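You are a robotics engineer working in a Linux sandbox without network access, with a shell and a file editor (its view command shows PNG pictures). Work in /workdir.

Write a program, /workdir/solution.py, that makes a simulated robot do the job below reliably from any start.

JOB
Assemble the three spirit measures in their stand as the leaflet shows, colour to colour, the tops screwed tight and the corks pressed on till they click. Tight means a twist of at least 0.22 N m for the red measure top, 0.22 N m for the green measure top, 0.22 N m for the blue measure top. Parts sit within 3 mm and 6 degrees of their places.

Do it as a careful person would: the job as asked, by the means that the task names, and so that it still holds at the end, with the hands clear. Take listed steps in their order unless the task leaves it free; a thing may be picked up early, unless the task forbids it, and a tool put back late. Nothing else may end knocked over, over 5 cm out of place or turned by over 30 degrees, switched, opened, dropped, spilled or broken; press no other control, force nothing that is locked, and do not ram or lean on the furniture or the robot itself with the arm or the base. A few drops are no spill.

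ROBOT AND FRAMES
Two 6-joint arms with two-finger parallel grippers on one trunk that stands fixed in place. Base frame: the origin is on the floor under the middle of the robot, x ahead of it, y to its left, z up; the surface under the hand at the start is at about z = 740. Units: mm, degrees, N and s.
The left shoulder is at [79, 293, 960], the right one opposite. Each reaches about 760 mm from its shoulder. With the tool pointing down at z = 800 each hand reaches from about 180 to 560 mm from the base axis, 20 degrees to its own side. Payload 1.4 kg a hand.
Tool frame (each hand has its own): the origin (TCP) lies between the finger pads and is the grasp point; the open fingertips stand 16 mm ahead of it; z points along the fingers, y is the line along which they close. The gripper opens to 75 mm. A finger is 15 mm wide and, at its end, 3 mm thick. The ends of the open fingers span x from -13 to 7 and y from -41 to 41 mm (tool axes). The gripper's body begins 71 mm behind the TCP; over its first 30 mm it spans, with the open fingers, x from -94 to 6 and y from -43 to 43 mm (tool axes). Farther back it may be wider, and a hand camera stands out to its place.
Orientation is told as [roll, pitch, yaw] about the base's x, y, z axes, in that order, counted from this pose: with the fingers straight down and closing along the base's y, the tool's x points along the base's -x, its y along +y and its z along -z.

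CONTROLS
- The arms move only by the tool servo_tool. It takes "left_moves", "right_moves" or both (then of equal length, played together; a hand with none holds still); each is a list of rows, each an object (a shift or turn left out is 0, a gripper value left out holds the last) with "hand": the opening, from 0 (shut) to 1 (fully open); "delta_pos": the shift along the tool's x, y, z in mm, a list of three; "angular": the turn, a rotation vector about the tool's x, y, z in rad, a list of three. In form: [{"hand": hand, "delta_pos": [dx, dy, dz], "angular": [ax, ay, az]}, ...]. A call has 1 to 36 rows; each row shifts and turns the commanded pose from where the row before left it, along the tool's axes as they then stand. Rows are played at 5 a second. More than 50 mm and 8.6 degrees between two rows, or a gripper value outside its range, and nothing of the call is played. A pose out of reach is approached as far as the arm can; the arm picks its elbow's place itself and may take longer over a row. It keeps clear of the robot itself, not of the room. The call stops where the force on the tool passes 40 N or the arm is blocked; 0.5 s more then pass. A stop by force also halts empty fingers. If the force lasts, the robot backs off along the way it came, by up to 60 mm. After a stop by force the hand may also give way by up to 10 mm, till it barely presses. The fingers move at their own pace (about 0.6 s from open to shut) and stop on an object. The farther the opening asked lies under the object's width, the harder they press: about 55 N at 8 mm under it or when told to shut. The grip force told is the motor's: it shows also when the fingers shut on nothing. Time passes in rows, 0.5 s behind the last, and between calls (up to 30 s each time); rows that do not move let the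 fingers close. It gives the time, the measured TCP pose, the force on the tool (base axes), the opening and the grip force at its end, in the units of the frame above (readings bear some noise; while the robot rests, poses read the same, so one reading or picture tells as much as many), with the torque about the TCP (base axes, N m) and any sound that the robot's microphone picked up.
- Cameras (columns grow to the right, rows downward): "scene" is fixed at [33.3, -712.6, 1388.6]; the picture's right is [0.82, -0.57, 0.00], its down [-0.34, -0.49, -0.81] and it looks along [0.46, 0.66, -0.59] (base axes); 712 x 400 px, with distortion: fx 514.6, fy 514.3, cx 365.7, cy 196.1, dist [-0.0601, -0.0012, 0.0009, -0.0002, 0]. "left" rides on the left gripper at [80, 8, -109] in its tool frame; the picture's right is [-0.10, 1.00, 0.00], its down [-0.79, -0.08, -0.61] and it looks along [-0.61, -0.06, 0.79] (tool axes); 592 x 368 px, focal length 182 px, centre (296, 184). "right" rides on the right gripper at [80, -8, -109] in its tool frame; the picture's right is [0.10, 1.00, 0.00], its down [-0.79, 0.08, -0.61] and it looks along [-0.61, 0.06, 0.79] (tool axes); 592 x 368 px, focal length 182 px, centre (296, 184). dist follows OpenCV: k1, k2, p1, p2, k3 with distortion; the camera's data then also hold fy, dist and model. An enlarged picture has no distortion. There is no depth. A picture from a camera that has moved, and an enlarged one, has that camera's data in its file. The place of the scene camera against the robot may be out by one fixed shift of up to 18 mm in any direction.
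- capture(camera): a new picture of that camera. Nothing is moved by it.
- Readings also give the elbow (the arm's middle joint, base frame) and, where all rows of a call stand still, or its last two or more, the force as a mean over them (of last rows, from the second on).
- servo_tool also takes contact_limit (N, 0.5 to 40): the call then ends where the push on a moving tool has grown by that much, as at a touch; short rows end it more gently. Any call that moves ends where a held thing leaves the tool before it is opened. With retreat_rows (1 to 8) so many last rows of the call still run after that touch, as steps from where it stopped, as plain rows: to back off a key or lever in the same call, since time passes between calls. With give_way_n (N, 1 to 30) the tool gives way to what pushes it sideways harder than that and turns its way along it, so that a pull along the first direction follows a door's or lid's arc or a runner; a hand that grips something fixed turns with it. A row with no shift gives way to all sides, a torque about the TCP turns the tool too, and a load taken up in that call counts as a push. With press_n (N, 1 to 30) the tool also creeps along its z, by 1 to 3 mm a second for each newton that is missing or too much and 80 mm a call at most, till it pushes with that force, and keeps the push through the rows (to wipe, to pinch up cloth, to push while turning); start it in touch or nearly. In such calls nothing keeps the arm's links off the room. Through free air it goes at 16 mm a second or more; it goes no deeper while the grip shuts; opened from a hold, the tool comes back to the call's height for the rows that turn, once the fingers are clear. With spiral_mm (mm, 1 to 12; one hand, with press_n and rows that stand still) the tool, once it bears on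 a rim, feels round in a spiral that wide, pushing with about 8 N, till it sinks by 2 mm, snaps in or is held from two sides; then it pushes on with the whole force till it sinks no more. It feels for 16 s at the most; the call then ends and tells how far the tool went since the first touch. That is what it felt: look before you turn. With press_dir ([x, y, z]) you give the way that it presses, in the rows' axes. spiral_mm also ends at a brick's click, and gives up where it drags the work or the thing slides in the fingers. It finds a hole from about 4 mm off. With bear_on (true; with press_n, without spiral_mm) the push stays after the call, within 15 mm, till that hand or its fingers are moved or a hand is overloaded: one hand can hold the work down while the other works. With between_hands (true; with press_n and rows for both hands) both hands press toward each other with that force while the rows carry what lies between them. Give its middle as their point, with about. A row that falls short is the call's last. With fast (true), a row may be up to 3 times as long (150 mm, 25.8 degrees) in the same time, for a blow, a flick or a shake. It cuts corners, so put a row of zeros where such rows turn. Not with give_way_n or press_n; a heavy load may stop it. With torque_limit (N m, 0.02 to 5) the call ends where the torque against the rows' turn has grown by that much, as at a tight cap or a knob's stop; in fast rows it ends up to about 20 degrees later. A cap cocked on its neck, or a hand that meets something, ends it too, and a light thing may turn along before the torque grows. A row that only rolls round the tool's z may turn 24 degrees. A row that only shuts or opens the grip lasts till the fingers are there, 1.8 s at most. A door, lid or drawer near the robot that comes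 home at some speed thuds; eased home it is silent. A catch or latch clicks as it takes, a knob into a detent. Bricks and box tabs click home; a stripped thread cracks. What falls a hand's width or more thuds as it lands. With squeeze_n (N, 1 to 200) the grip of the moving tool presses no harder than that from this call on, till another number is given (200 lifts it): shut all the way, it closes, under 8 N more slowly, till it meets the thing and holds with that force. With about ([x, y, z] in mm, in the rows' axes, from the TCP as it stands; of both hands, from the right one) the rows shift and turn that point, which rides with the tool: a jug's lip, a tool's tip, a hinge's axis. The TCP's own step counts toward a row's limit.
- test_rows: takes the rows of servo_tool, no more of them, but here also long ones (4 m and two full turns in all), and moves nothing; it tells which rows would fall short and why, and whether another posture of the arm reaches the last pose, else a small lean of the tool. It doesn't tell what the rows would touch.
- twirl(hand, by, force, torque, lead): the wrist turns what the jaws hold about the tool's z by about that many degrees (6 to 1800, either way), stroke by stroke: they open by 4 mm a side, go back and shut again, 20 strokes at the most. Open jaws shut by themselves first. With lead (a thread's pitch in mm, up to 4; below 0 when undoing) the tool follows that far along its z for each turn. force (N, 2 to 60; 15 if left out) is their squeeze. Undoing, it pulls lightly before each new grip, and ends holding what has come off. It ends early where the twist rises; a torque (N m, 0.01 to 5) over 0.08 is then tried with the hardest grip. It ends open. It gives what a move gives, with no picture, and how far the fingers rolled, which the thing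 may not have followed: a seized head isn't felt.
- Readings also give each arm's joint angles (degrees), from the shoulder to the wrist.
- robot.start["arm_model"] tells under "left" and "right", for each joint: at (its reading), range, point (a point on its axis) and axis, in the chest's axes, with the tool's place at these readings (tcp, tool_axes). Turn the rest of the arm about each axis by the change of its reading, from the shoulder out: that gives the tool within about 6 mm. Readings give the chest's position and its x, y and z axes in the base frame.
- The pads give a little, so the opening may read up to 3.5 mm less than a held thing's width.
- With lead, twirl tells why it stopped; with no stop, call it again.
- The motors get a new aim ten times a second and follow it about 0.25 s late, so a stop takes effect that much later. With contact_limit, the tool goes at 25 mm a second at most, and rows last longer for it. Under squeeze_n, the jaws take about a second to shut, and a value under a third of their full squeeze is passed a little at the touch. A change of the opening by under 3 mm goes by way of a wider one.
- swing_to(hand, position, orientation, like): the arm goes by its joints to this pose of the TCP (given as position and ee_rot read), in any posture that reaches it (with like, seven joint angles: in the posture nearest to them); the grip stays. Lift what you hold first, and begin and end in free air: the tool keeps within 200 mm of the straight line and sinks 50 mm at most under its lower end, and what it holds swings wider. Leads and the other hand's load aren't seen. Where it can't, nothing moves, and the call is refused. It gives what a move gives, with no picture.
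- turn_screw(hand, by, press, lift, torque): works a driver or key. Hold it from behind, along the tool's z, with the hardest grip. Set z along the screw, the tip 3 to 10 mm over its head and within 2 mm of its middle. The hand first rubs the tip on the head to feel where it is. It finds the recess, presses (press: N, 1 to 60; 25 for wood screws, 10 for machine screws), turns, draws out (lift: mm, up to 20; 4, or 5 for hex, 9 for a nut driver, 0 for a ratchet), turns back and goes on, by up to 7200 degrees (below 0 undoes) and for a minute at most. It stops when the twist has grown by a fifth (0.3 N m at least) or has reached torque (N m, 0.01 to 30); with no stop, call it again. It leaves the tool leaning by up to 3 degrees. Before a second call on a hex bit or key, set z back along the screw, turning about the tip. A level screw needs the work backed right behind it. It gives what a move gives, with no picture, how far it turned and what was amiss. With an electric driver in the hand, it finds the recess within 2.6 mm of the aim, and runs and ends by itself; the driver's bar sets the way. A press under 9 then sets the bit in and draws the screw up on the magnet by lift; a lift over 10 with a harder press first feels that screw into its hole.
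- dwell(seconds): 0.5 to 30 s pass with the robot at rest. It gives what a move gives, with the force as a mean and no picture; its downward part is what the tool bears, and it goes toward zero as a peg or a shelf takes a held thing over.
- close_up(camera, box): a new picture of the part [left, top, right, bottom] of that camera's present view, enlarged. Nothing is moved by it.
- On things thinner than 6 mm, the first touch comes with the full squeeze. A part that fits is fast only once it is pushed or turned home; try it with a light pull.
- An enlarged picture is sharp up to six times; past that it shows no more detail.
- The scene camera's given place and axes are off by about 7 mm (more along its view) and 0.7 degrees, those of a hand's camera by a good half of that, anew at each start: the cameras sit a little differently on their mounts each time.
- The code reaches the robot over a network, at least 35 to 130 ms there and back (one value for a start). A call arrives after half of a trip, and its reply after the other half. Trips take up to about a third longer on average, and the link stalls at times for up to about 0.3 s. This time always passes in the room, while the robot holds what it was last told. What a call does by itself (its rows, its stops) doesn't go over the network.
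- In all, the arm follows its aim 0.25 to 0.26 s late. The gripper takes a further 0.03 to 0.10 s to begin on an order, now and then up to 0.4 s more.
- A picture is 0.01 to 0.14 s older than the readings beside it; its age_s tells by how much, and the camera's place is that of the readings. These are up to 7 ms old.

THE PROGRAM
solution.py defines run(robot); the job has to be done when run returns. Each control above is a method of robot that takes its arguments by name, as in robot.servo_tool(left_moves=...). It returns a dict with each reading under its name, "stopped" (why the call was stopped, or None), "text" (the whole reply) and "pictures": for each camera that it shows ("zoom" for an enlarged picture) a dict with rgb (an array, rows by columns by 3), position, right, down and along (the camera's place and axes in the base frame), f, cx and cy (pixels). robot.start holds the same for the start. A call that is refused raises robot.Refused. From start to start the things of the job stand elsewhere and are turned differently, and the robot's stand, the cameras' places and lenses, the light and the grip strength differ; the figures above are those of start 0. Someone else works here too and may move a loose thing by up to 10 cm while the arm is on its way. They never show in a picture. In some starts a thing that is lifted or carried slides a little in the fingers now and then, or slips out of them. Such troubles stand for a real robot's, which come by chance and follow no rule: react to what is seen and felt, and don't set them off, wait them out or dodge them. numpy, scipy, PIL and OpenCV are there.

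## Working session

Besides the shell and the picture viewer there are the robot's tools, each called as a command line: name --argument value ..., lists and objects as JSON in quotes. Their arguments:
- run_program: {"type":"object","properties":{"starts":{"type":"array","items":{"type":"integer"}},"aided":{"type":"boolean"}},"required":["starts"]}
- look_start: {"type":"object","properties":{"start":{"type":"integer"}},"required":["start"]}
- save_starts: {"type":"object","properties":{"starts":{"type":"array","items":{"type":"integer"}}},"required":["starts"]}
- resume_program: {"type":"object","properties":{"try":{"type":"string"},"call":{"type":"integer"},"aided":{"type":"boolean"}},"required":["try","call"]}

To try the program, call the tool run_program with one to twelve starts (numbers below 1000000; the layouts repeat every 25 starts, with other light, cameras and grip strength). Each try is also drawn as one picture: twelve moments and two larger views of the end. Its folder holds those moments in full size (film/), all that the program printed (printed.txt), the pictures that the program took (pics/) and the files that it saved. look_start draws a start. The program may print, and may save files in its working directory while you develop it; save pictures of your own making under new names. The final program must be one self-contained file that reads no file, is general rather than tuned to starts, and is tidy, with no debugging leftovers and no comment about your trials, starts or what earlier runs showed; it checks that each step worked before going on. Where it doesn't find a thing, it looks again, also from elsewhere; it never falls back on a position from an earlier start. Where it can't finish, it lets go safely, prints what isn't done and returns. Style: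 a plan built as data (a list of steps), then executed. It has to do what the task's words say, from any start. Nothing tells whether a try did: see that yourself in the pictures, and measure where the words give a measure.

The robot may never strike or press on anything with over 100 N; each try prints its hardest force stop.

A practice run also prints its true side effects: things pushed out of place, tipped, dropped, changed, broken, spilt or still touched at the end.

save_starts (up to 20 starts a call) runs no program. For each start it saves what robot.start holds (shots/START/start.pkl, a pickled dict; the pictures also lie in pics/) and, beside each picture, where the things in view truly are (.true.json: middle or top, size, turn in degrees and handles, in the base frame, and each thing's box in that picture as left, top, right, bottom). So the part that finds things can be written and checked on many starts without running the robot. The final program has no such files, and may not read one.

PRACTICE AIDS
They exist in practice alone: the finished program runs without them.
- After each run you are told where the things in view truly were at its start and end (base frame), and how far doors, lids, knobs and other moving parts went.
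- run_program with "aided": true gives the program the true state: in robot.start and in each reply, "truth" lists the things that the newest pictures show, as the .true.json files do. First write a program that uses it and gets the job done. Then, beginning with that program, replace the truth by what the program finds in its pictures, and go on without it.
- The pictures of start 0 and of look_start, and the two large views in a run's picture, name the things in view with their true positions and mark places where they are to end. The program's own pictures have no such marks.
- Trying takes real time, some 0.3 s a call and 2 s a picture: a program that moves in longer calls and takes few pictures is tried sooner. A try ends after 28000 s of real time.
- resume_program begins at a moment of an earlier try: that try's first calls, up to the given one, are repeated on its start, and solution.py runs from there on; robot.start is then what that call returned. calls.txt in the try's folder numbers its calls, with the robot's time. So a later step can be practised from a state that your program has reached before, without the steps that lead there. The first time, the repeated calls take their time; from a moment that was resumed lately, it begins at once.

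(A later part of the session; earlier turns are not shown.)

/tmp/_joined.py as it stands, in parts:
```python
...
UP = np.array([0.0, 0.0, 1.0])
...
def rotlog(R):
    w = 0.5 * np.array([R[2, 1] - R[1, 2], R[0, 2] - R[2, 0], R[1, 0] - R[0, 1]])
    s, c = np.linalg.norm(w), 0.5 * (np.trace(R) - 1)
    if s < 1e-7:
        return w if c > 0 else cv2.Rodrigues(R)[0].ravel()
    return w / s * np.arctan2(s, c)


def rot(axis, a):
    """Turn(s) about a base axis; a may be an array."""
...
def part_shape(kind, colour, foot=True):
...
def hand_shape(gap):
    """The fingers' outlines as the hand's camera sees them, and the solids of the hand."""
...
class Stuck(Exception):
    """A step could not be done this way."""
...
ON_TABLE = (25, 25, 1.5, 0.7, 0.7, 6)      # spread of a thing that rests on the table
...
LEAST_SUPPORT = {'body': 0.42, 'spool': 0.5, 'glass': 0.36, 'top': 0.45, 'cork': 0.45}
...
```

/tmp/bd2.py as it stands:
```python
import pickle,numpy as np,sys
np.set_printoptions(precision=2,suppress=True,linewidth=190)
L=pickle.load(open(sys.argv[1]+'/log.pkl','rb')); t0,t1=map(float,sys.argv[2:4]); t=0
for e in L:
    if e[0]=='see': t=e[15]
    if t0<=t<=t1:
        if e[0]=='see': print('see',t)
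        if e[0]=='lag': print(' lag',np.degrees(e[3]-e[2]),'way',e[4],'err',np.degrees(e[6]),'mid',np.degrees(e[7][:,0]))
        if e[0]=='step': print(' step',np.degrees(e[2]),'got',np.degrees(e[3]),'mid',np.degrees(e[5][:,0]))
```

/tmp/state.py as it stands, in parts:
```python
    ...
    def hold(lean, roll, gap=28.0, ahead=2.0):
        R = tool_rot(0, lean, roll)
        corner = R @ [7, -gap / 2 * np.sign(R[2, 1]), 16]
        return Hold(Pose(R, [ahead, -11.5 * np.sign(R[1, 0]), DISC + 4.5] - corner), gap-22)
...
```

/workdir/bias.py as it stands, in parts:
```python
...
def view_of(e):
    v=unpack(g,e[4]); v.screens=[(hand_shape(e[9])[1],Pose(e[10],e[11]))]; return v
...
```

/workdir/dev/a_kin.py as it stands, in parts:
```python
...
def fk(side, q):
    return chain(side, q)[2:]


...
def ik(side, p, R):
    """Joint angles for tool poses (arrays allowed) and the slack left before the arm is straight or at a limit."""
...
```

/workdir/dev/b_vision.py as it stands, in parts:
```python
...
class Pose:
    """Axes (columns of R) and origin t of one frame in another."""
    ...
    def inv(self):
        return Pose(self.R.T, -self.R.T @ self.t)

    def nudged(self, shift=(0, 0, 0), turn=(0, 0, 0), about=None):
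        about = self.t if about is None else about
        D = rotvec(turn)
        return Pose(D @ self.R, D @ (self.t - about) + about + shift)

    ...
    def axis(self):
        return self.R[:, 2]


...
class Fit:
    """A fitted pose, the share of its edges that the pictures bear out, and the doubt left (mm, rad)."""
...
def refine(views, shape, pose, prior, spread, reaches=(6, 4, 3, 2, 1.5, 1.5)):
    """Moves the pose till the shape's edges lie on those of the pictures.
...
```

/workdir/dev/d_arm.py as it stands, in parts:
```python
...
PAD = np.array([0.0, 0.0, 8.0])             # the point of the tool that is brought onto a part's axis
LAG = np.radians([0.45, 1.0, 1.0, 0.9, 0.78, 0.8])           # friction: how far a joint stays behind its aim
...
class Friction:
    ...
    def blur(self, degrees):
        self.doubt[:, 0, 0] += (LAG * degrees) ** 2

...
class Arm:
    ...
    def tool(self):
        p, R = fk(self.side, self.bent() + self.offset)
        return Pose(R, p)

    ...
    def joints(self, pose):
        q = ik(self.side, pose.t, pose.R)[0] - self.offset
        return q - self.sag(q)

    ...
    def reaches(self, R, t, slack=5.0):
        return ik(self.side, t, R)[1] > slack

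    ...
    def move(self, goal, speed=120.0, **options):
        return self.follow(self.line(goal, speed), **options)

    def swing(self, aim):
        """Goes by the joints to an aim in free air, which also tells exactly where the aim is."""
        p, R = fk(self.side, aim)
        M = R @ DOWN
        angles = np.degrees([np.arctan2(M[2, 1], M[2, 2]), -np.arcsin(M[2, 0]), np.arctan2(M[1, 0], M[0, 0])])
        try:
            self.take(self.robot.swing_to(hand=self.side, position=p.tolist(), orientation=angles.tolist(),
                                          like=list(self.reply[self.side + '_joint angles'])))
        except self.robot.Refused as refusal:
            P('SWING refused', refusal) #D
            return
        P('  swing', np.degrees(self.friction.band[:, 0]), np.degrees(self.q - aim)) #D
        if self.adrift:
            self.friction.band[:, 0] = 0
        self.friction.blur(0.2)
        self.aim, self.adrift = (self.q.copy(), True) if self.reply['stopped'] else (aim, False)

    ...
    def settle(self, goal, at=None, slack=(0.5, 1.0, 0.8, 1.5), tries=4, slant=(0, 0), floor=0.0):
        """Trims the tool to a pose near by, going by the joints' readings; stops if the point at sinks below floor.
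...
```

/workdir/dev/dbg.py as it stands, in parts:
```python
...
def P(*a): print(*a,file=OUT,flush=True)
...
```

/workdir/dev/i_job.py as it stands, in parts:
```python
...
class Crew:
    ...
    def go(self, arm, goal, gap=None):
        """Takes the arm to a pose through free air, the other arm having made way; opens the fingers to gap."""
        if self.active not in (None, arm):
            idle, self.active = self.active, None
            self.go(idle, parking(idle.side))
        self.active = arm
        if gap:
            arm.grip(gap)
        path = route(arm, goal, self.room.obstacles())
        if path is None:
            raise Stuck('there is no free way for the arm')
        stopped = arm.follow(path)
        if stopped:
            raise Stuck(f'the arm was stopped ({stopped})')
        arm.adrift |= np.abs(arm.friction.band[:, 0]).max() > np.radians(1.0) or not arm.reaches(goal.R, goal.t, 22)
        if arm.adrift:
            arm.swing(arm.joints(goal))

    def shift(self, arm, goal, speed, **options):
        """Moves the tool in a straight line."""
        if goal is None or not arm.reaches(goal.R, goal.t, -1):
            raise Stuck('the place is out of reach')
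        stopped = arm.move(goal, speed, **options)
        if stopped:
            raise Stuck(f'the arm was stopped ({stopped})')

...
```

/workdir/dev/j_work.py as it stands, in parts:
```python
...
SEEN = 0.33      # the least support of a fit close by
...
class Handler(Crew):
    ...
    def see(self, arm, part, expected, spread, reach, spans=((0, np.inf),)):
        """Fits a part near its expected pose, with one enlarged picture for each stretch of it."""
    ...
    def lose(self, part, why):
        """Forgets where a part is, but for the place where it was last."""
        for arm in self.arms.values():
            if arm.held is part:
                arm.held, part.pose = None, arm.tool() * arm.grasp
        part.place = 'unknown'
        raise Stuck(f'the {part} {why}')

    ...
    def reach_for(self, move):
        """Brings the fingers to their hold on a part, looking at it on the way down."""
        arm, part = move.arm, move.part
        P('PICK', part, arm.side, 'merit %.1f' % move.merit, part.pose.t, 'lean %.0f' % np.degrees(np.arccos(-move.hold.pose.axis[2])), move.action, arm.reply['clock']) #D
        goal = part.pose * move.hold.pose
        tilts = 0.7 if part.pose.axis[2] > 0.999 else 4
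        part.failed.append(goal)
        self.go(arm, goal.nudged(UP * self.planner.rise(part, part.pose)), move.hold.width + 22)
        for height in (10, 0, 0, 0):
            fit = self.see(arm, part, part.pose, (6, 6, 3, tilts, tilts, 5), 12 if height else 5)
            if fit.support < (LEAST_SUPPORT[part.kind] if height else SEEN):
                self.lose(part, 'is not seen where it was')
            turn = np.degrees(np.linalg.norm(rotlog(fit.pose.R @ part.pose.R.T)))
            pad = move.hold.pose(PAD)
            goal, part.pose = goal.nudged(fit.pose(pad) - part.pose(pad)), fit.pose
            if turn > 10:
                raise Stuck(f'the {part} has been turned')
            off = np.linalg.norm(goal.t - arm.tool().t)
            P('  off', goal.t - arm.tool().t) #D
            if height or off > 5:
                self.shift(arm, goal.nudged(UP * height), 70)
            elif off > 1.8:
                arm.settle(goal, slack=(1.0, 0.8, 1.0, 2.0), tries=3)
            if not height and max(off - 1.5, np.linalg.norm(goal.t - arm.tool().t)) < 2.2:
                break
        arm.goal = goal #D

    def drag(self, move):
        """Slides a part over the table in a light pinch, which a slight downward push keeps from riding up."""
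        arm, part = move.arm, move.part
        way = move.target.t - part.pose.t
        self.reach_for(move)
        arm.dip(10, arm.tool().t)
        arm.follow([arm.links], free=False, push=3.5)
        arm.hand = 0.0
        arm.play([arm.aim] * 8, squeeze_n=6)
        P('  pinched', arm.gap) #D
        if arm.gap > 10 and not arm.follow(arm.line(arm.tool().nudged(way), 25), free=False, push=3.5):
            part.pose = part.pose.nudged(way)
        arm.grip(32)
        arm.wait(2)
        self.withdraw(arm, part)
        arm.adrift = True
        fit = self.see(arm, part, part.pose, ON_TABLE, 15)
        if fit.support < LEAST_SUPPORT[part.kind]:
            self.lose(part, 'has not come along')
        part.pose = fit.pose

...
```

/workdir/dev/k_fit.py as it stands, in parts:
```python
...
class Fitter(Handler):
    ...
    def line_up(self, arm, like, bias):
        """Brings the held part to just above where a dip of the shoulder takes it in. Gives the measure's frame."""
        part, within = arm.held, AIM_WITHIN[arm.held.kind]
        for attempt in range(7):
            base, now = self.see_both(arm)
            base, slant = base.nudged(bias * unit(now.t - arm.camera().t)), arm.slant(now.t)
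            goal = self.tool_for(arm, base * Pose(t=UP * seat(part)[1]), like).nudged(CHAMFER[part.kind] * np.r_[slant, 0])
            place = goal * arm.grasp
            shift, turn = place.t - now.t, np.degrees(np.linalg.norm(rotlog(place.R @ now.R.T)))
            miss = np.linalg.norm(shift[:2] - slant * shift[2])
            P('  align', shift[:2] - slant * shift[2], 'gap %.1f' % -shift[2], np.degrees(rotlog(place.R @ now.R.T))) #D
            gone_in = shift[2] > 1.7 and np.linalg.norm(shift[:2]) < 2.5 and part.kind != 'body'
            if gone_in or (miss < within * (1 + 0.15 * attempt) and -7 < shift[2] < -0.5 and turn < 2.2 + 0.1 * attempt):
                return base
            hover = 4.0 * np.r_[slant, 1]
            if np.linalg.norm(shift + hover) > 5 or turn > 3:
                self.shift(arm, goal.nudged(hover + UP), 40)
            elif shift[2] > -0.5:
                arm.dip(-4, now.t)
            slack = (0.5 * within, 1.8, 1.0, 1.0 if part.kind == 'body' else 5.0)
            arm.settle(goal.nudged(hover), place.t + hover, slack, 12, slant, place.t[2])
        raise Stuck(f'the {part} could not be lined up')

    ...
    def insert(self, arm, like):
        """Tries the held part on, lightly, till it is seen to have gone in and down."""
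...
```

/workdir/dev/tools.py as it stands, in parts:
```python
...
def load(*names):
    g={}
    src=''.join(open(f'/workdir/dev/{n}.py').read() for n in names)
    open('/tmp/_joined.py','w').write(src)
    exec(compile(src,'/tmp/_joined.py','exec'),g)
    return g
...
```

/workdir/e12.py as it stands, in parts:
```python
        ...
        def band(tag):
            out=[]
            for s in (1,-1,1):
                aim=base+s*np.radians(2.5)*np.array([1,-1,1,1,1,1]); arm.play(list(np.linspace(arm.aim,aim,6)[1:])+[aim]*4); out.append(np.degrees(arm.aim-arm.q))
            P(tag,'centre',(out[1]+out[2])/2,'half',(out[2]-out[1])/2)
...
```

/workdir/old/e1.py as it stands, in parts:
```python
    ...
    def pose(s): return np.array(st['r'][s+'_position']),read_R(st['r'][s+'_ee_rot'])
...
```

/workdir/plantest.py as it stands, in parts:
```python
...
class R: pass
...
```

View /workdir/pics/m.png

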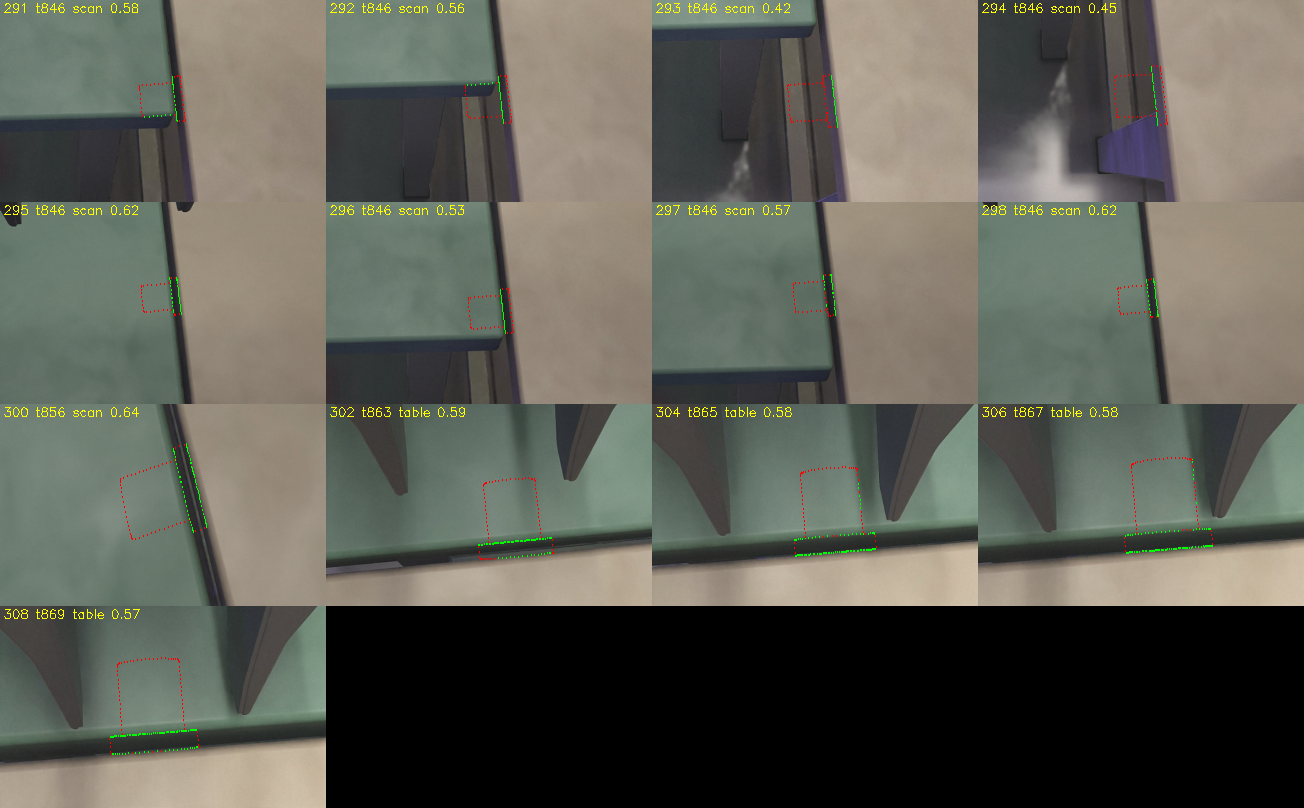

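```bash
cd /workdir; python3 /tmp/bd2.py runs/030_start30 640 730; grep -n -A3 "CHECKPOINT 451" runs/030_start30/out.txt | cut -c1-150; grep -h "swing" runs/030_start30/out.txt | head -40 | tail -25;  sed -n '/^class Fit/,/^def search/p' dev/b_vision.py
```

```text
see 641.5
see 641.5
see 644.3
see 644.3
see 648.3
see 648.3
see 651.5
see 651.5
 lag [-0.04 -2.08 -1.29  0.86  0.18  0.02] way [ 0. -1. -1.  1.  0.  0.] err [ 0.   -0.04  0.52 -0.25  0.03  0.  ] mid [ 0.   -0.29  0.07 -0.3   0.34  0.09]
 lag [ 0.13 -1.4   1.09  0.47 -0.6  -1.04] way [ 1. -1.  1.  1. -1. -1.] err [ 0.24 -0.27 -0.37  0.26  0.16  0.22] mid [ 0.   -0.27 -0.16 -0.21  0.34  0.09]
 lag [-0.49  1.65 -1.54 -0.59  0.93  0.48] way [ 1.  1. -1. -1.  0.  1.] err [ 0.97  0.06  0.19 -0.71 -0.26  0.29] mid [-0.    0.2  -0.25 -0.45 -0.32  0.  ]
see 666.8
 lag [-1.35  2.14  0.05 -0.4   1.1  -0.16] way [-1.  1.  1. -1.  0.  0.] err [ 0.58 -0.43  0.76 -0.77 -0.46 -0.01] mid [-0.31  0.19 -0.28 -0.33 -0.32 -0.21]
see 669.5
 lag [-1.6   1.77 -1.6  -0.44  0.88 -0.17] way [-1.  1. -1.  0.  0.  0.] err [ 0.58  0.23 -0.14 -0.24 -0.31  0.  ] mid [-0.52  0.44 -0.68  0.12 -0.32 -0.21]
see 671.7
 lag [-1.53 -0.53 -1.94  1.93  0.93 -0.17] way [-1.  0.  0.  0.  0.  0.] err [ 0.33 -0.67  2.38 -0.96 -0.32 -0.01] mid [-0.68  0.35 -0.62  0.12 -0.32 -0.21]
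see 673.9
 lag [-1.2   2.74 -3.48  2.21  0.94 -0.22] way [ 0.  1. -1.  1.  0.  0.] err [-0.12 -0.84  1.8  -1.3  -0.27  0.06] mid [-0.78  0.35 -0.62  0.12 -0.32 -0.21]
 lag [-0.86 -1.3  -2.59  1.71 -0.06 -0.18] way [ 0. -1. -1.  1.  0.  0.] err [ 0.    0.36  0.54 -0.33 -0.12  0.  ] mid [-0.78  0.64 -0.93  0.52 -0.32 -0.21]
 lag [-1.25  2.22 -0.45 -0.57 -0.65 -0.48] way [-1.  1.  1. -1. -1. -1.] err [-0.07 -0.02  0.62  0.24 -0.55 -0.49] mid [-0.78  0.6  -0.95  0.54 -0.32 -0.21]
see 693.1
 lag [ 0.09  1.   -0.62  0.88  0.09  0.06] way [ 0.  0. -1.  1.  0.  0.] err [-0.    0.75 -0.46  0.01  0.   -0.  ] mid [0. 0. 0. 0. 0. 0.]
 lag [ 0.7  -1.5   0.77  0.74  0.97  0.89] way [ 1. -1.  1.  1.  1.  1.] err [-0.16  0.17  0.35  0.14 -0.11 -0.17] mid [ 0.    0.    0.05 -0.    0.    0.  ]
see 703.1
 lag [ 0.45  1.64 -1.06 -1.47  0.76  0.78] way [ 1.  1. -1. -1.  1.  1.] err [ 0.21 -0.12 -0.15  0.5   0.19  0.08] mid [ 0.12 -0.11 -0.14 -0.09  0.08  0.13]
see 711.4
 lag [-0.03  1.74 -0.93 -1.64 -0.16  0.06] way [ 0.  1.  0. -1.  0.  0.] err [ 0.02 -0.12 -0.19  0.34  0.03 -0.05] mid [-0.03 -0.04 -0.06 -0.4  -0.05  0.07]
see 714.1
 lag [-0.52  1.75  0.2  -0.87 -0.17  0.15] way [ 0.  1.  0. -1.  0.  0.] err [-0.06 -0.07 -0.22 -0.59  0.05 -0.04] mid [-0.03  0.01 -0.06 -0.54 -0.05  0.07]
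see 716.2
 lag [ 0.49  1.21 -0.11  0.56 -0.17  0.05] way [0. 0. 0. 1. 0. 0.] err [ 0.01  0.49  0.01 -0.01  0.04 -0.04] mid [-0.03  0.04 -0.06 -0.35 -0.05  0.07]
see 718.4
 lag [ 0.54 -2.01  0.79 -0.14 -0.1   0.6 ] way [0. 0. 0. 0. 0. 0.] err [-0.04  0.38 -1.91  0.7  -0.02  0.19] mid [-0.03  0.04 -0.06 -0.35 -0.05  0.07]
 lag [-0.   -2.28 -1.52  1.28 -0.1   0.1 ] way [ 0. -1. -1.  1.  0.  0.] err [-0.    0.65  0.39 -0.72 -0.   -0.  ] mid [-0.03  0.04 -0.06 -0.35 -0.05  0.07]
 lag [-0.06  1.31  0.71 -1.56 -0.23 -0.03] way [ 0.  1.  1. -1.  0.  0.] err [-0.01  0.22  0.12  0.53  0.06  0.05] mid [-0.03 -0.25 -0.24 -0.08 -0.05  0.07]
282:CHECKPOINT 451 fit ('spool', 'blue') trims 89
283-PICK spool for the blue measure right merit 13.7 [ 642.88 -130.1   739.7 ] lean 34 pick 185.8
284-   see spool for the blue measure sup 0.61 287 [ 0.15  3.63 -2.42] [-0.06  0.31 -0.05]
285-  off [  1.87  -7.58 -41.88]
  swing [0. 0. 0. 0. 0. 0.] [-0.27  0.99 -1.01  0.96 -0.52 -1.3 ]
  swing [0. 0. 0. 0. 0. 0.] [ 0.3   0.1  -0.9   1.09  0.3  -3.  ]
  swing [-0.11 -0.1   0.04 -0.01 -0.19 -0.09] [ 0.06  0.51 -0.39  0.24  0.27  0.08]
  swing [ 0.    0.05 -0.1  -0.11 -0.02  0.04] [-0.13 -0.39 -0.06  0.29 -0.25 -0.14]
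  swing [ 0.03 -0.53  0.17 -0.22 -0.11  0.15] [ 0.46  0.07 -0.08  0.03  0.34  0.22]
  swing [ 0.03 -0.04 -0.46  0.37  0.03  0.11] [-0.08 -0.13  0.5  -0.23  0.1  -0.12]
  swing [-0.06 -0.17 -0.01  0.4   0.12 -0.12] [ 0.05  0.33 -0.15 -0.47 -0.11  0.24]
  swing [ 0.08 -0.07  0.05 -0.03  0.14 -0.02] [-0.08  0.44 -0.43  0.35 -0.27 -0.04]
  swing [ 0.01 -0.46  0.24 -0.1  -0.08  0.02] [ 0.12 -0.13 -0.43 -0.09  0.06 -0.14]
  swing [ 0.12 -0.06 -0.31  0.08 -0.15  0.08] [ 0.04  0.21 -0.83  0.51  0.4  -0.04]
  swing [-0.52  0.08 -0.38  0.31  0.62  0.54] [ 0.3  -1.07  1.09 -0.83 -0.44 -0.91]
  swing [ 0.03 -0.84 -0.04 -0.15  0.16 -0.08] [-0.    0.22 -1.01  0.68 -0.15  0.31]
  swing [ 0.08 -0.01 -1.03  0.43 -0.03 -0.08] [-0.05 -0.58  1.   -0.44  0.1   0.21]
  swing [-0.73  0.61 -1.22  0.42  0.11  0.13] [-0.1  -0.07  0.66  0.2  -0.63 -0.45]
  swing [-0.03  0.32 -1.02  0.37 -0.08 -0.23] [ 0.18 -0.42  0.92 -0.04  0.52  0.68]
  swing [ 0.14 -1.03 -0.36  0.24  0.02 -0.04] [-0.28  0.61  0.59 -0.67 -0.07 -0.08]
  swing [ 0.    0.69 -1.08  0.83 -0.04  0.06] [ 0.07 -1.47  0.5  -0.7  -0.19 -0.12]
  swing [-0.12 -0.43 -0.01 -0.1  -0.49 -0.46] [-0.14  0.6  -0.07  0.61 -1.32 -1.18]
  swing [-0.07  0.15 -0.5   0.39  0.56  0.42] [ 0.04 -0.48  0.87 -0.62 -0.29 -0.21]
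  swing [ 0.34 -1.11  0.58 -0.19 -0.13  0.27] [ 0.07  1.02 -0.61  0.21 -0.29  0.19]
  swing [-0.07  0.13 -1.02  0.68 -0.14 -0.01] [-0.14 -0.11  0.54 -0.6  -0.54 -0.56]
class Fit:
    """A fitted pose, the share of its edges that the pictures bear out, and the doubt left (mm, rad)."""

    def __init__(self, pose, support, count, covariance):
        self.pose, self.support, self.count, self.covariance = pose, support, count, covariance

    @property
    def doubt(self):
        return float(np.sqrt(np.trace(self.covariance[:3, :3])))


def refine(views, shape, pose, prior, spread, reaches=(6, 4, 3, 2, 1.5, 1.5)):
    """Moves the pose till the shape's edges lie on those of the pictures.

    prior is the pose expected, and spread how far it may be out: three shifts (mm), three turns (degrees).
    """
    stiffness = np.diag(1 / (np.asarray(spread, float) * ([1] * 3 + [np.pi / 180] * 3)) ** 2)
    for reach in reaches:
        rows, gaps, weights = [], [], []
        for view in views:
            points, u, normals, which = view.edges(shape, pose)
            if len(u) == 0:
                continue
            blur = 1.6 if reach > 3.5 else 1.0
            gap, weight = view.nearest_edges(u, normals, reach, blur, shape.colour, shape.ways[which] != 0)
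            world = pose(points)
            p = (world - view.pose.t) @ view.pose.R
            slope = np.c_[normals, -(normals * p[:, :2]).sum(1) / p[:, 2]] * view.f / p[:, 2:] @ view.pose.R.T
            rows.append(np.c_[slope, np.cross(world - pose.t, slope)])
            gaps.append(gap)
            weights.append(weight)
        if sum(map(len, gaps)) < 8:
            return Fit(pose, 0.0, 0, np.linalg.inv(stiffness))
        J, gap, weight = np.vstack(rows), np.concatenate(gaps), np.concatenate(weights)
        drift = np.r_[prior.t - pose.t, rotlog(prior.R @ pose.R.T)]
        step = np.zeros(6)
        for width in (reach, 0.6 * reach, 0.4 * reach, 0.4 * reach):
            w = weight / (1 + ((gap - J @ step) / width) ** 2) ** 2 / (0.7 * reach) ** 2
            information = J.T @ (J * w[:, None]) + stiffness
            step = np.linalg.solve(information, J.T @ (w * gap) + stiffness @ drift)
        pose = pose.nudged(step[:3], step[3:])
    support = float(np.mean(weight * np.exp(-0.5 * ((gap - J @ step) / 0.8) ** 2)))
    return Fit(pose, support, len(gap), np.linalg.inv(information))


def best_fit(fits):
    return max(fits, key=lambda fit: fit.support)


def locate(view, shape, prior, spread, reach, variants=None, keep=6):
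    """Finds the shape within reach mm of the prior pose and fits it, from coarse to fine; if poorly, once more."""
    levels = [view]
    while levels[0].scale(prior.t) > 3.0:
        levels.insert(0, levels[0].halved())
    toward = unit(prior.t - view.pose.t)
    depth = min(1.5 / np.linalg.norm(toward / spread[:3]), 0.04 * np.linalg.norm(prior.t - view.pose.t))
    fits = []
    for chosen, depths in ((levels, (0, -1, 1)), (levels[-1:] if len(levels) < 3 else levels[1:], (-1.4, -0.5, 0.5, 1.4))):
        poses = [pose.nudged(toward * depth * k) for pose in variants or [prior] for k in (depths if depth > 2 else (0,))]
        starts = [pose for _, pose in search(chosen[0], shape, poses, reach, spread, keep)] + [prior]
        rough = [(refine(chosen[:1], shape, start, Pose(start.R, prior.t), spread, (4, 3, 2, 2)), Pose(start.R, prior.t))
                 for start in starts]
        tried = []
        for fit, expected in sorted(rough, key=lambda pair: -pair[0].support):
            if len(tried) < 3 and all(np.abs(view.project(fit.pose.t) - u).max() > 3 for u in tried):
                tried.append(view.project(fit.pose.t))
                for level in chosen[1:]:
                    fit = refine([level], shape, fit.pose, expected, spread, (3, 2))
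                fits.append(refine([view], shape, fit.pose, expected, spread, (2, 1.5, 1.5)))
        if best_fit(fits).support > 0.55 or keep == 1:
            break
    best = best_fit(fits)
    for deeper, tilt in ((1, 0), (-1, 0), (0, 1), (0, -1)) if 0.25 < best.support < 0.62 and keep > 1 else ():
        turn = view.pose.R[:, 0] * np.radians(tilt * min(1.5 * spread[3], 3))
        start = best.pose.nudged(toward * deeper * min(0.6 * depth, 2.5), turn, best.pose(UP * 15))
        start = refine(levels[-2:][:1], shape, start, Pose(best.pose.R, prior.t), spread, (4, 3, 2)).pose
        fits.append(refine([view], shape, start, Pose(best.pose.R, prior.t), spread, (3, 2, 1.5)))
    return best_fit(fits)
```

```bash
cd /workdir; cat > /tmp/sl.py <<'E'
import pickle,numpy as np,sys,glob
sys.path.insert(0,'/workdir')
exec(open('/workdir/dev/a_kin.py').read())
np.set_printoptions(precision=2,suppress=True,linewidth=190)
rows=[]
for r in sorted(glob.glob('runs/030_*')):
    L=pickle.load(open(r+'/log.pkl','rb')); k={'left':0,'right':0}; first=[]
    for i,e in enumerate(L):
        if e[0]=='lag':
            k[e[1]]=0 if not e[7][:,0].any() else k[e[1]]+1
            sl=ik(e[1],*fk(e[1],e[2]))[1]; err=np.where(e[4]!=0,np.degrees(e[6]),np.nan)
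            rows.append((sl,k[e[1]],e[5].max()>0.25,*err))
            if k[e[1]]==0: first.append((e[1]=='left',*err))
    first=np.array(first); print(r,'mean first err L',np.nanmean(first[first[:,0]==1,1:],0),'R',np.nanmean(first[first[:,0]==0,1:],0),len(first))
rows=np.array(rows)
for long in (0,1):
  for a,b in ((0,1),(1,2),(2,4),(4,8),(8,16),(16,32),(32,999)):
    m=(rows[:,0]>22)&(rows[:,1]>=a)&(rows[:,1]<b)&(rows[:,2]==long)
    print(long,a,b,m.sum(),np.sqrt(np.nanmean(rows[m,3:]**2,0)))
E
python3 /tmp/sl.py 2>/dev/null
```

```text
runs/030_start28 mean first err L [0.02 0.08 0.35 0.   0.06 0.01] R [0.08 0.1  0.12 0.09 0.06 0.05] 29
runs/030_start30 mean first err L [-0.03  0.24  0.22 -0.07 -0.13  0.01] R [-0.21  0.36  0.2  -0.11 -0.37  0.1 ] 21
runs/030_start33 mean first err L [-0.04  0.16  0.16  0.14 -0.07  0.06] R [ 0.02  0.2   0.14  0.03 -0.29 -0.07] 13
runs/030_start36 mean first err L [-0.03  0.23  0.08  0.09 -0.05  0.  ] R [-0.05  0.33 -0.04  0.22  0.06 -0.18] 33
runs/030_start37 mean first err L [0.03 0.17 0.07 0.1  0.   0.01] R [ 0.02  0.2   0.15  0.04 -0.17  0.11] 23
runs/030_start40 mean first err L [-0.03  0.15  0.12 -0.11  0.05 -0.12] R [-0.07 -0.06  0.38 -0.15  0.03 -0.03] 26
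runs/030_start42 mean first err L [ 0.    0.23  0.06  0.01 -0.02  0.  ] R [-0.02  0.05  0.1   0.23  0.06  0.04] 68
runs/030_start44 mean first err L [-0.02  0.2   0.09 -0.    0.13 -0.17] R [ 0.09  0.4  -0.01  0.12  0.21 -0.31] 22
0 0 1 18 [0.06 0.45 0.43 0.39 0.17 0.11]
0 1 2 19 [0.29 0.34 0.43 0.31 0.14 0.1 ]
0 2 4 67 [0.24 0.36 0.48 0.4  0.18 0.24]
0 4 8 133 [0.3  0.46 0.41 0.4  0.32 0.19]
0 8 16 240 [0.36 0.43 0.47 0.62 0.36 0.29]
0 16 32 294 [0.22 0.38 0.46 0.51 0.26 0.27]
0 32 999 238 [0.18 0.33 0.46 0.36 0.22 0.21]
1 0 1 154 [0.16 0.36 0.44 0.35 0.27 0.27]
1 1 2 107 [0.18 0.39 0.51 0.4  0.32 0.26]
1 2 4 131 [0.22 0.39 0.52 0.42 0.28 0.29]
1 4 8 175 [0.21 0.46 0.47 0.41 0.31 0.32]
1 8 16 189 [0.2  0.43 0.47 0.42 0.25 0.25]
1 16 32 205 [0.17 0.42 0.53 0.41 0.26 0.3 ]
1 32 999 356 [0.14 0.36 0.51 0.39 0.2  0.2 ]
```

```bash
cd /workdir; python3 - <<'E'
def sub(f,a,b,n=1):
    s=open(f).read(); assert s.count(a)>=1,(f,a); open(f,'w').write(s.replace(a,b) if n==0 else s.replace(a,b,n))
sub('dev/i_job.py',"""        arm.adrift |= np.abs(arm.friction.band[:, 0]).max() > np.radians(1.0) or not arm.reaches(goal.R, goal.t, 22)
        if arm.adrift:
            arm.swing(arm.joints(goal))
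""","""        arm.swing(arm.joints(goal))
""")
sub('dev/d_arm.py',"""        if self.adrift:
            self.friction.band[:, 0] = 0
        self.friction.blur(0.2)
""","""        self.friction.band[:, 0] = np.clip(0.5 * self.friction.band[:, 0], -0.2 * LAG, 0.2 * LAG)
        self.friction.blur(0.15)
""")
sub('dev/d_arm.py',"""        P('  swing', np.degrees(self.friction.band[:, 0]), np.degrees(self.q - aim)) #D
""","")
sub('dev/j_work.py',"""        arm.adrift = True
        fit = self.see(arm, part, part.pose, ON_TABLE, 15)""","""        fit = self.see(arm, part, part.pose, ON_TABLE, 15)""")
sub('dev/k_fit.py',"""            shift, turn = place.t - now.t, np.degrees(np.linalg.norm(rotlog(place.R @ now.R.T)))
""","""            shift, turn = place.t - now.t, np.degrees(rotlog(place.R @ now.R.T))
            turn = np.linalg.norm(turn if part.kind == 'body' else turn[:2])
""")
s=open('dev/j_work.py').read()
a=s.index("        for height in (10, 0, 0, 0):"); b=s.index("    def drag(self, move):")
s=s[:a]+'''        for looks in range(8):
            fit = self.see(arm, part, part.pose, (6, 6, 3, tilts, tilts, 5), 5 if looks else 12)
            if fit.support < (SEEN if looks else LEAST_SUPPORT[part.kind]):
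                self.lose(part, 'is not seen where it was')
            turn = np.degrees(np.linalg.norm(rotlog(fit.pose.R @ part.pose.R.T)))
            pad = move.hold.pose(PAD)
            goal, part.pose = goal.nudged(fit.pose(pad) - part.pose(pad)), fit.pose
            if turn > 10:
                raise Stuck(f'the {part} has been turned')
            way = goal.t - arm.tool().t
            P('  off', way) #D
            arm.goal = goal #D
            if way[2] < -18 or (way[2] < -6 and np.linalg.norm(way[:2]) > 4.5):
                self.shift(arm, goal.nudged(UP * 10), 70)
            elif np.linalg.norm(way) > 7:
                self.shift(arm, goal, 50)
            else:
                if np.linalg.norm(way) > 1.8:
                    arm.settle(goal, slack=(1.0, 0.8, 1.0, 2.0), tries=4)
                if max(np.linalg.norm(way) - 1.5, np.linalg.norm(goal.t - arm.tool().t)) < 1.8 + 0.2 * looks:
                    return
        raise Stuck(f'the fingers could not be brought to the {part}')

'''+s[b:]
open('dev/j_work.py','w').write(s)
E
sed -n 1,60p plantest.py; sed -n '/^class View/,/^class Fit/p' dev/b_vision.py
```

```text
import sys; sys.path.insert(0,'dev')
from tools import *
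import re
g=load(*[a for a in ALL if a<'i']); globals().update({k:v for k,v in g.items() if k[0]!='_'}); g['P']=lambda *a:None
class R: pass
def layout(s):
    r=R(); r.start=pickle.load(open(f'shots/{s}/start.pkl','rb'))
    arms={k:Arm(r,k) for k in SIGN}; room=Room(); room.surveyed=True
    names={}
    for f in glob.glob(f'shots/{s}/pics/*.true.json'):
        for t in json.load(open(f))['things']: names[t['name'],tuple(t['centre'])]=t
    sp=iter(COLOURS); XY=[]
    for (n,c),t in names.items():
        kind=[k for k in KINDS if k in n]
        if not kind: continue
        kind=kind[0]; col=next(sp) if kind=='spool' else {'short':'red','medium':'green','tall':'blue'}.get(n.split()[0],n.split()[0])
        p=room.parts[kind,col]; p.pose=Pose(rot(2,np.radians(t['yaw'])),[c[0],c[1],740]); p.place='table'; XY.append(c[:2])
    XY=np.array(XY)
    try: x=[float(v) for v in open(f'runs/008_start{s}/out.txt').read().split('\n')[-3].split(']')[0][1:].split()]; st=Pose(rot(2,np.radians(x[3])),[550+x[0],x[1],740])
    except Exception:
        ys=np.arange(-140,81,5); cl=[np.min(np.linalg.norm(np.maximum(np.abs(XY-[542,y])-[44,162],0),axis=1)) for y in ys]; st=Pose(t=[550,ys[int(np.argmax(cl))],740])
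    room.stand=st
    best=None
    for x in (700,720,740):
        for dy in (0,-30,30,-60,60):
            lf=Pose(t=[x,st.t[1]+dy,743]); q=lf.inv()(np.c_[XY,np.full(15,743)]); cl=np.min(np.maximum(-q[:,0],np.abs(q[:,1])-210))
            if best is None or min(cl,45)>best[0]+1: best=min(cl,45),lf
    room.leaflet=best[1]
    return arms,room
if __name__=='__main__':
  for s in eval('np.r_['+sys.argv[1]+']'):
    arms,room=layout(s); pl=Planner(arms,room); out=[]; t0=time.time()
    order=[room.parts[k,c] for k in KINDS for c in COLOURS]
    def do(m):
        lean=np.degrees(np.arccos(-m.hold.pose.axis[2])); out.append(f"{dict(pick='',stage='*',drag='~')[m.action]}{m.part.colour[0]}{m.part.kind[0]}{m.arm.side[0].upper()}{lean:.0f}:{m.merit:.0f}")
        if m.target: m.part.pose=m.target
        else: m.part.pose=room.pocket(m.part.colour)*Pose(t=UP*seat(m.part)[0]); m.part.place='stand'
    for i,p in enumerate(order):
        later=pl.taking_merit(p,finished=True,without=order[:i])
        if later<3 and pl.taking_merit(p,without=order[:i])>later+1:
            m=pl.to_free_spot(p)
            if m.merit>0: do(m); out[-1]='!'+out[-1]
            else: out.append('!FAIL'+str(p))
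    for p in order:
        for _ in range(5):
            try: m=pl.next_move(p)
            except Stuck as e: out.append('<<'+str(e)+'>>'); p.pose=room.pocket(p.colour)*Pose(t=UP*seat(p)[0]); p.place='stand'; break
            do(m)
            if p.place=='stand': break
        if p.kind=='top':
            a,h,h0,h1=pl.screwing(p); out.append(f'[{a.side[0]}{np.degrees(np.arccos(-h.pose.axis[2])):.0f} {h0-h1:.0f}]')
    print(s,'y%.0f'%room.stand.t[1],' '.join(out),'%.0fs'%(time.time()-t0),flush=True)
class View:
    """A picture with its camera's pose (columns: right, down, along) and its edge maps."""

    def __init__(self, rgb, pose, f, cx, cy, screens=()):
        self.rgb, self.pose, self.f, self.centre = rgb, pose, f, np.array([cx, cy]) - 0.5
        self.size = np.array(rgb.shape[1::-1])
        self.screens = list(screens)      # (shape, pose) of the things that may stand in the way
        self._slopes, self._fields, self._half = {}, {}, None

    def halved(self):
        if self._half is None:
            w, h = self.size // 2
            rgb = cv2.resize(self.rgb[:2 * h, :2 * w].astype(np.float32), (int(w), int(h)), interpolation=cv2.INTER_AREA)
            self._half = View(rgb, self.pose, self.f / 2, *(self.centre + 0.5) / 2)
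        self._half.screens = self.screens
        return self._half

    def project(self, points):
        p = (np.asarray(points, float) - self.pose.t) @ self.pose.R
        return p[..., :2] / np.maximum(p[..., 2:], 1e-3) * self.f + self.centre

    def ray(self, pixel):
        p = (np.asarray(pixel, float) - self.centre) / self.f
        return np.concatenate([p, np.ones(p.shape[:-1] + (1,))], -1) @ self.pose.R.T

    def on_level(self, pixel, z):
        d = self.ray(pixel)
        return self.pose.t + d * ((z - self.pose.t[2]) / np.minimum(d[..., 2:], -1e-6))

    def inside(self, pixels, border=3):
        return ((pixels > border) & (pixels < self.size - 1 - border)).all(-1)

    def scale(self, point):
        """Pixels to a millimetre at this point."""
        return self.f / max((point - self.pose.t) @ self.pose.axis, 20.0)

    def slopes(self, blur):
        """Colour gradients along x and y, in units of the picture's grain."""
        if blur not in self._slopes:
            image = cv2.GaussianBlur(np.sqrt(self.rgb.astype(np.float32) + 6), (0, 0), blur)
            gx, gy = (cv2.Sobel(image, cv2.CV_32F, i, 1 - i, ksize=3) / 8 for i in (1, 0))
            grain = np.median(np.sqrt((gx[::3, ::3] ** 2 + gy[::3, ::3] ** 2).sum(-1))) + 0.012 / blur
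            self._slopes[blur] = gx / grain, gy / grain
        return self._slopes[blur]

    def field(self, blur, colour=None):
        """Edge directions as doubled angles or, for a colour, the way to it; of length near 1 on clear edges."""
        if (blur, colour) not in self._fields:
            gx, gy = self.slopes(max(0.8, round(0.6 * blur, 1)))
            xx, yy, xy = (gx * gx).sum(-1), (gy * gy).sum(-1), (gx * gy).sum(-1)
            if colour is None:
                level = 0.5 * (xx + yy + cv2.GaussianBlur(xx + yy, (0, 0), 1.5 * blur)) + 8
                field = np.dstack([(xx - yy) / level, 2 * xy / level])
            else:
                field = np.dstack([gx @ TINT[colour], gy @ TINT[colour]])
                field = field / np.sqrt((field ** 2).sum(-1) + 0.1 * (xx + yy) + 3)[..., None]
            self._fields[blur, colour] = cv2.GaussianBlur(field, (0, 0), 0.6 * blur)
        return self._fields[blur, colour]

    def hidden(self, points):
        hidden = np.zeros(len(points), bool)
        for other, place in self.screens:
            back = place.inv()
            hidden |= other.hides(back(points), back(self.pose.t), inset=-0.3)
        return hidden

    def edges(self, shape, pose, pixels_apart=5.0):
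        """The shape's visible edge points, in its own frame and in the picture, with their normals and numbers.

        The normals of a band point to its colour.
        """
        eye = pose.inv()(self.pose.t)
        points, tangents, which = shape.all_edges(eye, spacing=pixels_apart / self.scale(pose.t))
        world = pose(points)
        u = self.project(world)
        seen = self.inside(u) & ((world - self.pose.t) @ self.pose.axis > 15)
        seen &= (shape.hides(points, eye) == shape.behind[which]) & ~self.hidden(world)
        along = self.project(world + 0.1 * tangents @ pose.R.T) - u
        length = np.linalg.norm(along, axis=1)
        seen &= length > 0.012 * self.scale(pose.t)
        normals = along[seen][:, ::-1] * [-1, 1] / length[seen, None]
        to_colour = (self.project(world + shape.ways[which, None] * pose.axis) - u)[seen]
        normals[(normals * to_colour).sum(1) < 0] *= -1
        return points[seen], u[seen], normals, which[seen]

    def nearest_edges(self, u, normals, reach, blur=1.0, colour=None, banded=False):
        """For each point the offset along its normal to the likeliest edge, and that edge's weight."""
        steps = np.arange(-np.ceil(reach) - 1, np.ceil(reach) + 1.1, 0.5)
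        tangents = normals[:, ::-1] * [1, -1]
        gx, gy = self.slopes(blur)
        across = along = 0
        for aside in (-1.5, 0, 1.5):
            at = (u[:, None] + steps[:, None] * normals[:, None] + aside * tangents[:, None]).astype(np.float32)
            sx, sy = (cv2.remap(g, at, None, cv2.INTER_CUBIC) for g in (gx, gy))
            across = across + (sx * normals[:, :1, None] + sy * normals[:, 1:, None]) / 3
            along = along + (sx * tangents[:, :1, None] + sy * tangents[:, 1:, None]) / 3
        g, off = np.linalg.norm(across, axis=-1), np.linalg.norm(along, axis=-1)
        mid = g[:, 1:-1]
        peak = (mid >= g[:, :-2]) & (mid > g[:, 2:]) & (off[:, 1:-1] < 0.5 * mid + 0.5)
        peak &= mid > 0.35 * ndimage.maximum_filter1d(g, int(12 * blur) | 1, axis=1)[:, 1:-1]
        if colour:
            peak &= ~banded[:, None] | (across[:, 1:-1] @ TINT[colour] > 0.15 * mid)
        clear = peak * mid ** 2 / (mid ** 2 + 12)
        k = (clear * mid ** 0.25 * np.exp(-0.5 * (steps[1:-1] / (0.7 * reach)) ** 2)).argmax(1)
        i = np.arange(len(u))
        a, b, c = g[i, k], g[i, k + 1], g[i, k + 2]
        return steps[k + 1] + 0.25 * (a - c) / np.minimum(a - 2 * b + c, -1e-6) * peak[i, k], clear[i, k]


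def sample(image, pixels):
    """The picture's values at the nearest pixels; zero outside it."""
    i = np.rint(pixels).astype(int)
    ok = ((i >= 0) & (i < image.shape[1::-1])).all(-1)
    return image[i[..., 1] * ok, i[..., 0] * ok] * ok[..., None]


def doubled(normals):
    return np.stack([normals[..., 0] ** 2 - normals[..., 1] ** 2, 2 * normals[..., 0] * normals[..., 1]], -1)


def search(view, shape, poses, reach, spread, keep=3):
    """Slides each pose across the view by up to reach mm, the way its spread allows; the best few as (score, pose)."""
    firm = 1 / np.array(spread[:3], float) ** 2
    scale = view.scale(poses[0].t)
    blur, n = 1.0 if scale < 2 else 1.4, int(reach * scale) + 1
    fields = [np.pad(view.field(blur, colour), ((n, n), (n, n), (0, 0))) for colour in (None, shape.colour)]
    grid = np.arange(-n, n + 1)
    penalty = 0.04 * (grid[:, None] ** 2 + grid ** 2) / n ** 2
    found = []
    for pose in poses:
        points, u, normals, which = view.edges(shape, pose, 3.0 * blur)
        if len(u) < 14:
            continue
        total, banded = 0, shape.ways[which] != 0
        wanted = np.where(banded[:, None], normals, doubled(normals)).astype(np.float32)
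        for (x, y), (c, s), band in zip(np.rint(u).astype(int), wanted, banded):
            patch = fields[int(band)][y:y + 2 * n + 1, x:x + 2 * n + 1]
            total = total + patch[..., 0] * c + patch[..., 1] * s
        total = total / len(u) - penalty
        peaks = np.argwhere(total == ndimage.maximum_filter(total, 5))
        for j, i in peaks[np.argsort(-total[tuple(peaks.T)])[:3]]:
            middle = pose(points.mean(0))
            shift = view.pose.R[:, :2] @ [grid[i], grid[j]] / view.scale(middle)
            ray = middle + shift - view.pose.t
            found.append((float(total[j, i]), pose.nudged(shift - ray * (shift @ (firm * ray)) / (ray @ (firm * ray)))))
    return sorted(found, key=lambda pair: -pair[0])[:keep]


class Fit:
```

```bash
cd /workdir; python3 - <<'E'
def sub(f,a,b,n=1):
    s=open(f).read(); assert s.count(a)>=1,(f,a); open(f,'w').write(s.replace(a,b) if n==0 else s.replace(a,b,n))
sub('dev/b_vision.py','''    """A fitted pose, the share of its edges that the pictures bear out, and the doubt left (mm, rad)."""

    def __init__(self, pose, support, count, covariance):
        self.pose, self.support, self.count, self.covariance = pose, support, count, covariance

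    @property
    def doubt(self):
        return float(np.sqrt(np.trace(self.covariance[:3, :3])))
''','''    """A fitted pose and the doubt left (mm, rad).

    support is the share of its edges that the pictures bear out; weakest, that share in the direction where it is least.
    """

    def __init__(self, pose, covariance, support=0.0, weakest=0.0, count=0):
        self.pose, self.covariance, self.support, self.weakest, self.count = pose, covariance, support, weakest, count
''')
sub('dev/b_vision.py',"        rows, gaps, weights = [], [], []\n","        rows, gaps, weights, ways = [], [], [], []\n")
sub('dev/b_vision.py',"            weights.append(weight)\n","            weights.append(weight)\n            ways.append(normals)\n")
sub('dev/b_vision.py',"return Fit(pose, 0.0, 0, np.linalg.inv(stiffness))","return Fit(pose, np.linalg.inv(stiffness))")
sub('dev/b_vision.py','''    support = float(np.mean(weight * np.exp(-0.5 * ((gap - J @ step) / 0.8) ** 2)))
    return Fit(pose, support, len(gap), np.linalg.inv(information))
''','''    borne = weight * np.exp(-0.5 * ((gap - J @ step) / 0.8) ** 2)
    facing = (np.vstack(ways) @ rot(2, np.arange(12) * np.pi / 12)[:, :2, 0].T) ** 4 + 1e-6
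    return Fit(pose, np.linalg.inv(information), borne.mean(), (borne @ facing / facing.sum(0)).min(), len(gap))
''')
E
grep -n "\.doubt\|Fit(" dev/[a-z]_*.py | grep -v "self.doubt"; cat bias.py | head -20
cat > /tmp/wk.py <<'E'
import sys; sys.path.insert(0,'/workdir'); sys.argv=['x']
from bias import *
import glob
out={}
for r in sorted(glob.glob('runs/030_*'))+sorted(glob.glob('runs/029_*')):
    L=pickle.load(open(r+'/log.pkl','rb')); last=None
    for i,e in enumerate(L):
        if e[0]=='see' and (e[3]=='scan' or (e[3]=='table' and last!=(e[1],e[2]))) and e[14]>0.36:
            v=view_of(e); v.screens=[(hand_shape(e[9])[1],Pose(e[10],e[11]))]; p=Pose(e[5],e[6]); sh=part_shape(e[1],None if e[1]=='spool' else e[2])
            f=refine([v],sh,p,p,(1,1,1,1,1,1),(1.5,))
            out.setdefault((e[1],e[3],p.axis[2]>0.9),[]).append((f.support,f.weakest,r[5:],i))
        if e[0]=='see': last=(e[1],e[2]) if e[3]=='table' else None
for k in sorted(out):
    a=out[k]
    if k[1]=='table': print(k,len(a),'weakest',np.percentile([x[1] for x in a],[0,5,25,50]).round(2))
    else: print(k,' '.join('%.2f/%.2f'%x[:2] for x in sorted(a)[::-1] if x[0]>{'body':.42,'spool':.5,'glass':.36,'top':.45,'cork':.45}[k[0]])[:520])
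E
python3 /tmp/wk.py
```

```text
dev/b_vision.py:292:            return Fit(pose, np.linalg.inv(stiffness))
dev/b_vision.py:303:    return Fit(pose, np.linalg.inv(information), borne.mean(), (borne @ facing / facing.sum(0)).min(), len(gap))
import sys; sys.path.insert(0,'dev')
from tools import *
import collections
g=load(*[a for a in ALL if a<'i']); globals().update({k:v for k,v in g.items() if k[0]!='_'})
def entries(pat):
    for f in sorted(glob.glob(f'runs/{pat}*/log.pkl')):
        for i,e in enumerate(pickle.load(open(f,'rb'))):
            if e[0]=='see': yield f.split('/')[1],i,e
def view_of(e):
    v=unpack(g,e[4]); v.screens=[(hand_shape(e[9])[1],Pose(e[10],e[11]))]; return v
if __name__=='__main__':
    D=collections.defaultdict(list)
    for run,i,e in entries(sys.argv[1]):
        if e[3]!='table' or e[14]<0.45: continue
        v=view_of(e); sh=part_shape(e[1],None if e[1]=='spool' else e[2]) if e[1]!='spool' else part_shape('spool',None); p=upright(Pose(e[5],e[6]))
        f=refine([v],sh,p,p,(10,10,10,10,10,5),(2,1.5,1.5,1.5))
        d=unit((f.pose.t-v.pose.t)*[1,1,0])
        D[e[1],e[2] if e[1] in('body','glass') else ''].append([np.degrees(f.pose.axis@d),np.degrees(f.pose.axis@np.cross(UP,d)),f.pose.t[2]-740,f.support])
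    for k in sorted(D): print(k,len(D[k]),'tilt away/side, z, sup',np.median(D[k],0),'sd',np.std(D[k],0))
('body', 'scan', np.False_) 0.72/0.64 0.71/0.62 0.69/0.62 0.66/0.60 0.65/0.52 0.63/0.58 0.62/0.56 0.60/0.52 0.59/0.46 0.58/0.50 0.58/0.51 0.56/0.42 0.56/0.44 0.56/0.43 0.56/0.49 0.55/0.49 0.55/0.46 0.55/0.46 0.54/0.49 0.53/0.37 0.53/0.45 0.53/0.39 0.52/0.45 0.52/0.39 0.51/0.46 0.50/0.46 0.50/0.38 0.49/0.39 0.49/0.34 0.48/0.41 0.47/0.46 0.45/0.31 0.44/0.39
('body', 'scan', np.True_) 0.82/0.77 0.74/0.72 0.74/0.71 0.74/0.65 0.69/0.66 0.68/0.65
('body', 'table', np.False_) 14 weakest [0.38 0.39 0.45 0.49]
('body', 'table', np.True_) 60 weakest [0.47 0.52 0.59 0.63]
('cork', 'scan', np.False_) 0.74/0.72 0.59/0.09 0.57/0.09 0.57/0.06 0.57/0.08 0.56/0.09 0.56/0.09 0.56/0.05 0.56/0.49 0.54/0.07 0.53/0.09 0.52/0.10 0.52/0.11 0.51/0.12 0.51/0.15 0.50/0.08 0.50/0.14 0.50/0.19 0.50/0.15 0.50/0.08 0.50/0.18 0.50/0.18 0.50/0.15 0.50/0.11 0.50/0.18 0.50/0.07 0.50/0.15 0.49/0.15 0.49/0.19 0.49/0.05 0.49/0.05 0.49/0.05 0.48/0.09 0.48/0.05 0.47/0.12 0.46/0.18 0.46/0.01 0.46/0.06 0.46/0.04 0.46/0.43 0.46/0.43 0.45/0.11 0.45/0.12 0.45/0.18 0.45/0.05
('cork', 'scan', np.True_) 0.84/0.80 0.82/0.78 0.81/0.76 0.80/0.76 0.79/0.75 0.79/0.77 0.79/0.77 0.78/0.77 0.78/0.77 0.78/0.76 0.77/0.74 0.75/0.66 0.74/0.72 0.72/0.64 0.72/0.69 0.68/0.58
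('cork', 'table', np.False_) 2 weakest [0.51 0.51 0.53 0.55]
('cork', 'table', np.True_) 53 weakest [0.44 0.61 0.69 0.73]
('glass', 'scan', np.False_) 0.69/0.63 0.61/0.59 0.51/0.48 0.50/0.45
('glass', 'scan', np.True_) 0.81/0.73 0.80/0.69 0.77/0.61 0.72/0.54 0.71/0.55 0.62/0.53 0.60/0.51 0.60/0.51 0.60/0.53 0.57/0.51 0.52/0.44
('glass', 'table', np.False_) 3 weakest [0.38 0.38 0.41 0.43]
('glass', 'table', np.True_) 51 weakest [0.38 0.45 0.51 0.59]
('spool', 'scan', np.False_) 0.87/0.86 0.84/0.81 0.84/0.81 0.83/0.83 0.83/0.82 0.83/0.81 0.81/0.80 0.81/0.80 0.81/0.80 0.81/0.80 0.80/0.80 0.80/0.76 0.80/0.79 0.79/0.76 0.79/0.78 0.71/0.67 0.66/0.57 0.64/0.01 0.64/0.02 0.62/0.03 0.61/0.03 0.59/0.02 0.58/0.02 0.57/0.03 0.57/0.28 0.56/0.02 0.55/0.32 0.53/0.03 0.53/0.01 0.53/0.02 0.53/0.01 0.53/0.06 0.53/0.01 0.52/0.02 0.52/0.01 0.52/0.14 0.50/0.02
('spool', 'scan', np.True_) 0.87/0.82 0.87/0.82 0.86/0.80 0.84/0.80 0.83/0.80 0.82/0.71 0.77/0.61 0.76/0.70 0.72/0.70 0.70/0.68 0.68/0.60 0.65/0.64
('spool', 'table', np.False_) 7 weakest [0.03 0.05 0.31 0.54]
('spool', 'table', np.True_) 57 weakest [0.45 0.47 0.61 0.67]
('top', 'scan', np.False_) 0.61/0.23 0.60/0.19 0.53/0.10 0.53/0.21 0.51/0.10 0.51/0.06
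('top', 'scan', np.True_) 0.85/0.74 0.84/0.76 0.82/0.73 0.82/0.75 0.78/0.66 0.77/0.62 0.77/0.66 0.74/0.59 0.67/0.62 0.66/0.60 0.65/0.56 0.62/0.51 0.54/0.53 0.53/0.50
('top', 'table', np.True_) 56 weakest [0.54 0.57 0.62 0.65]
```

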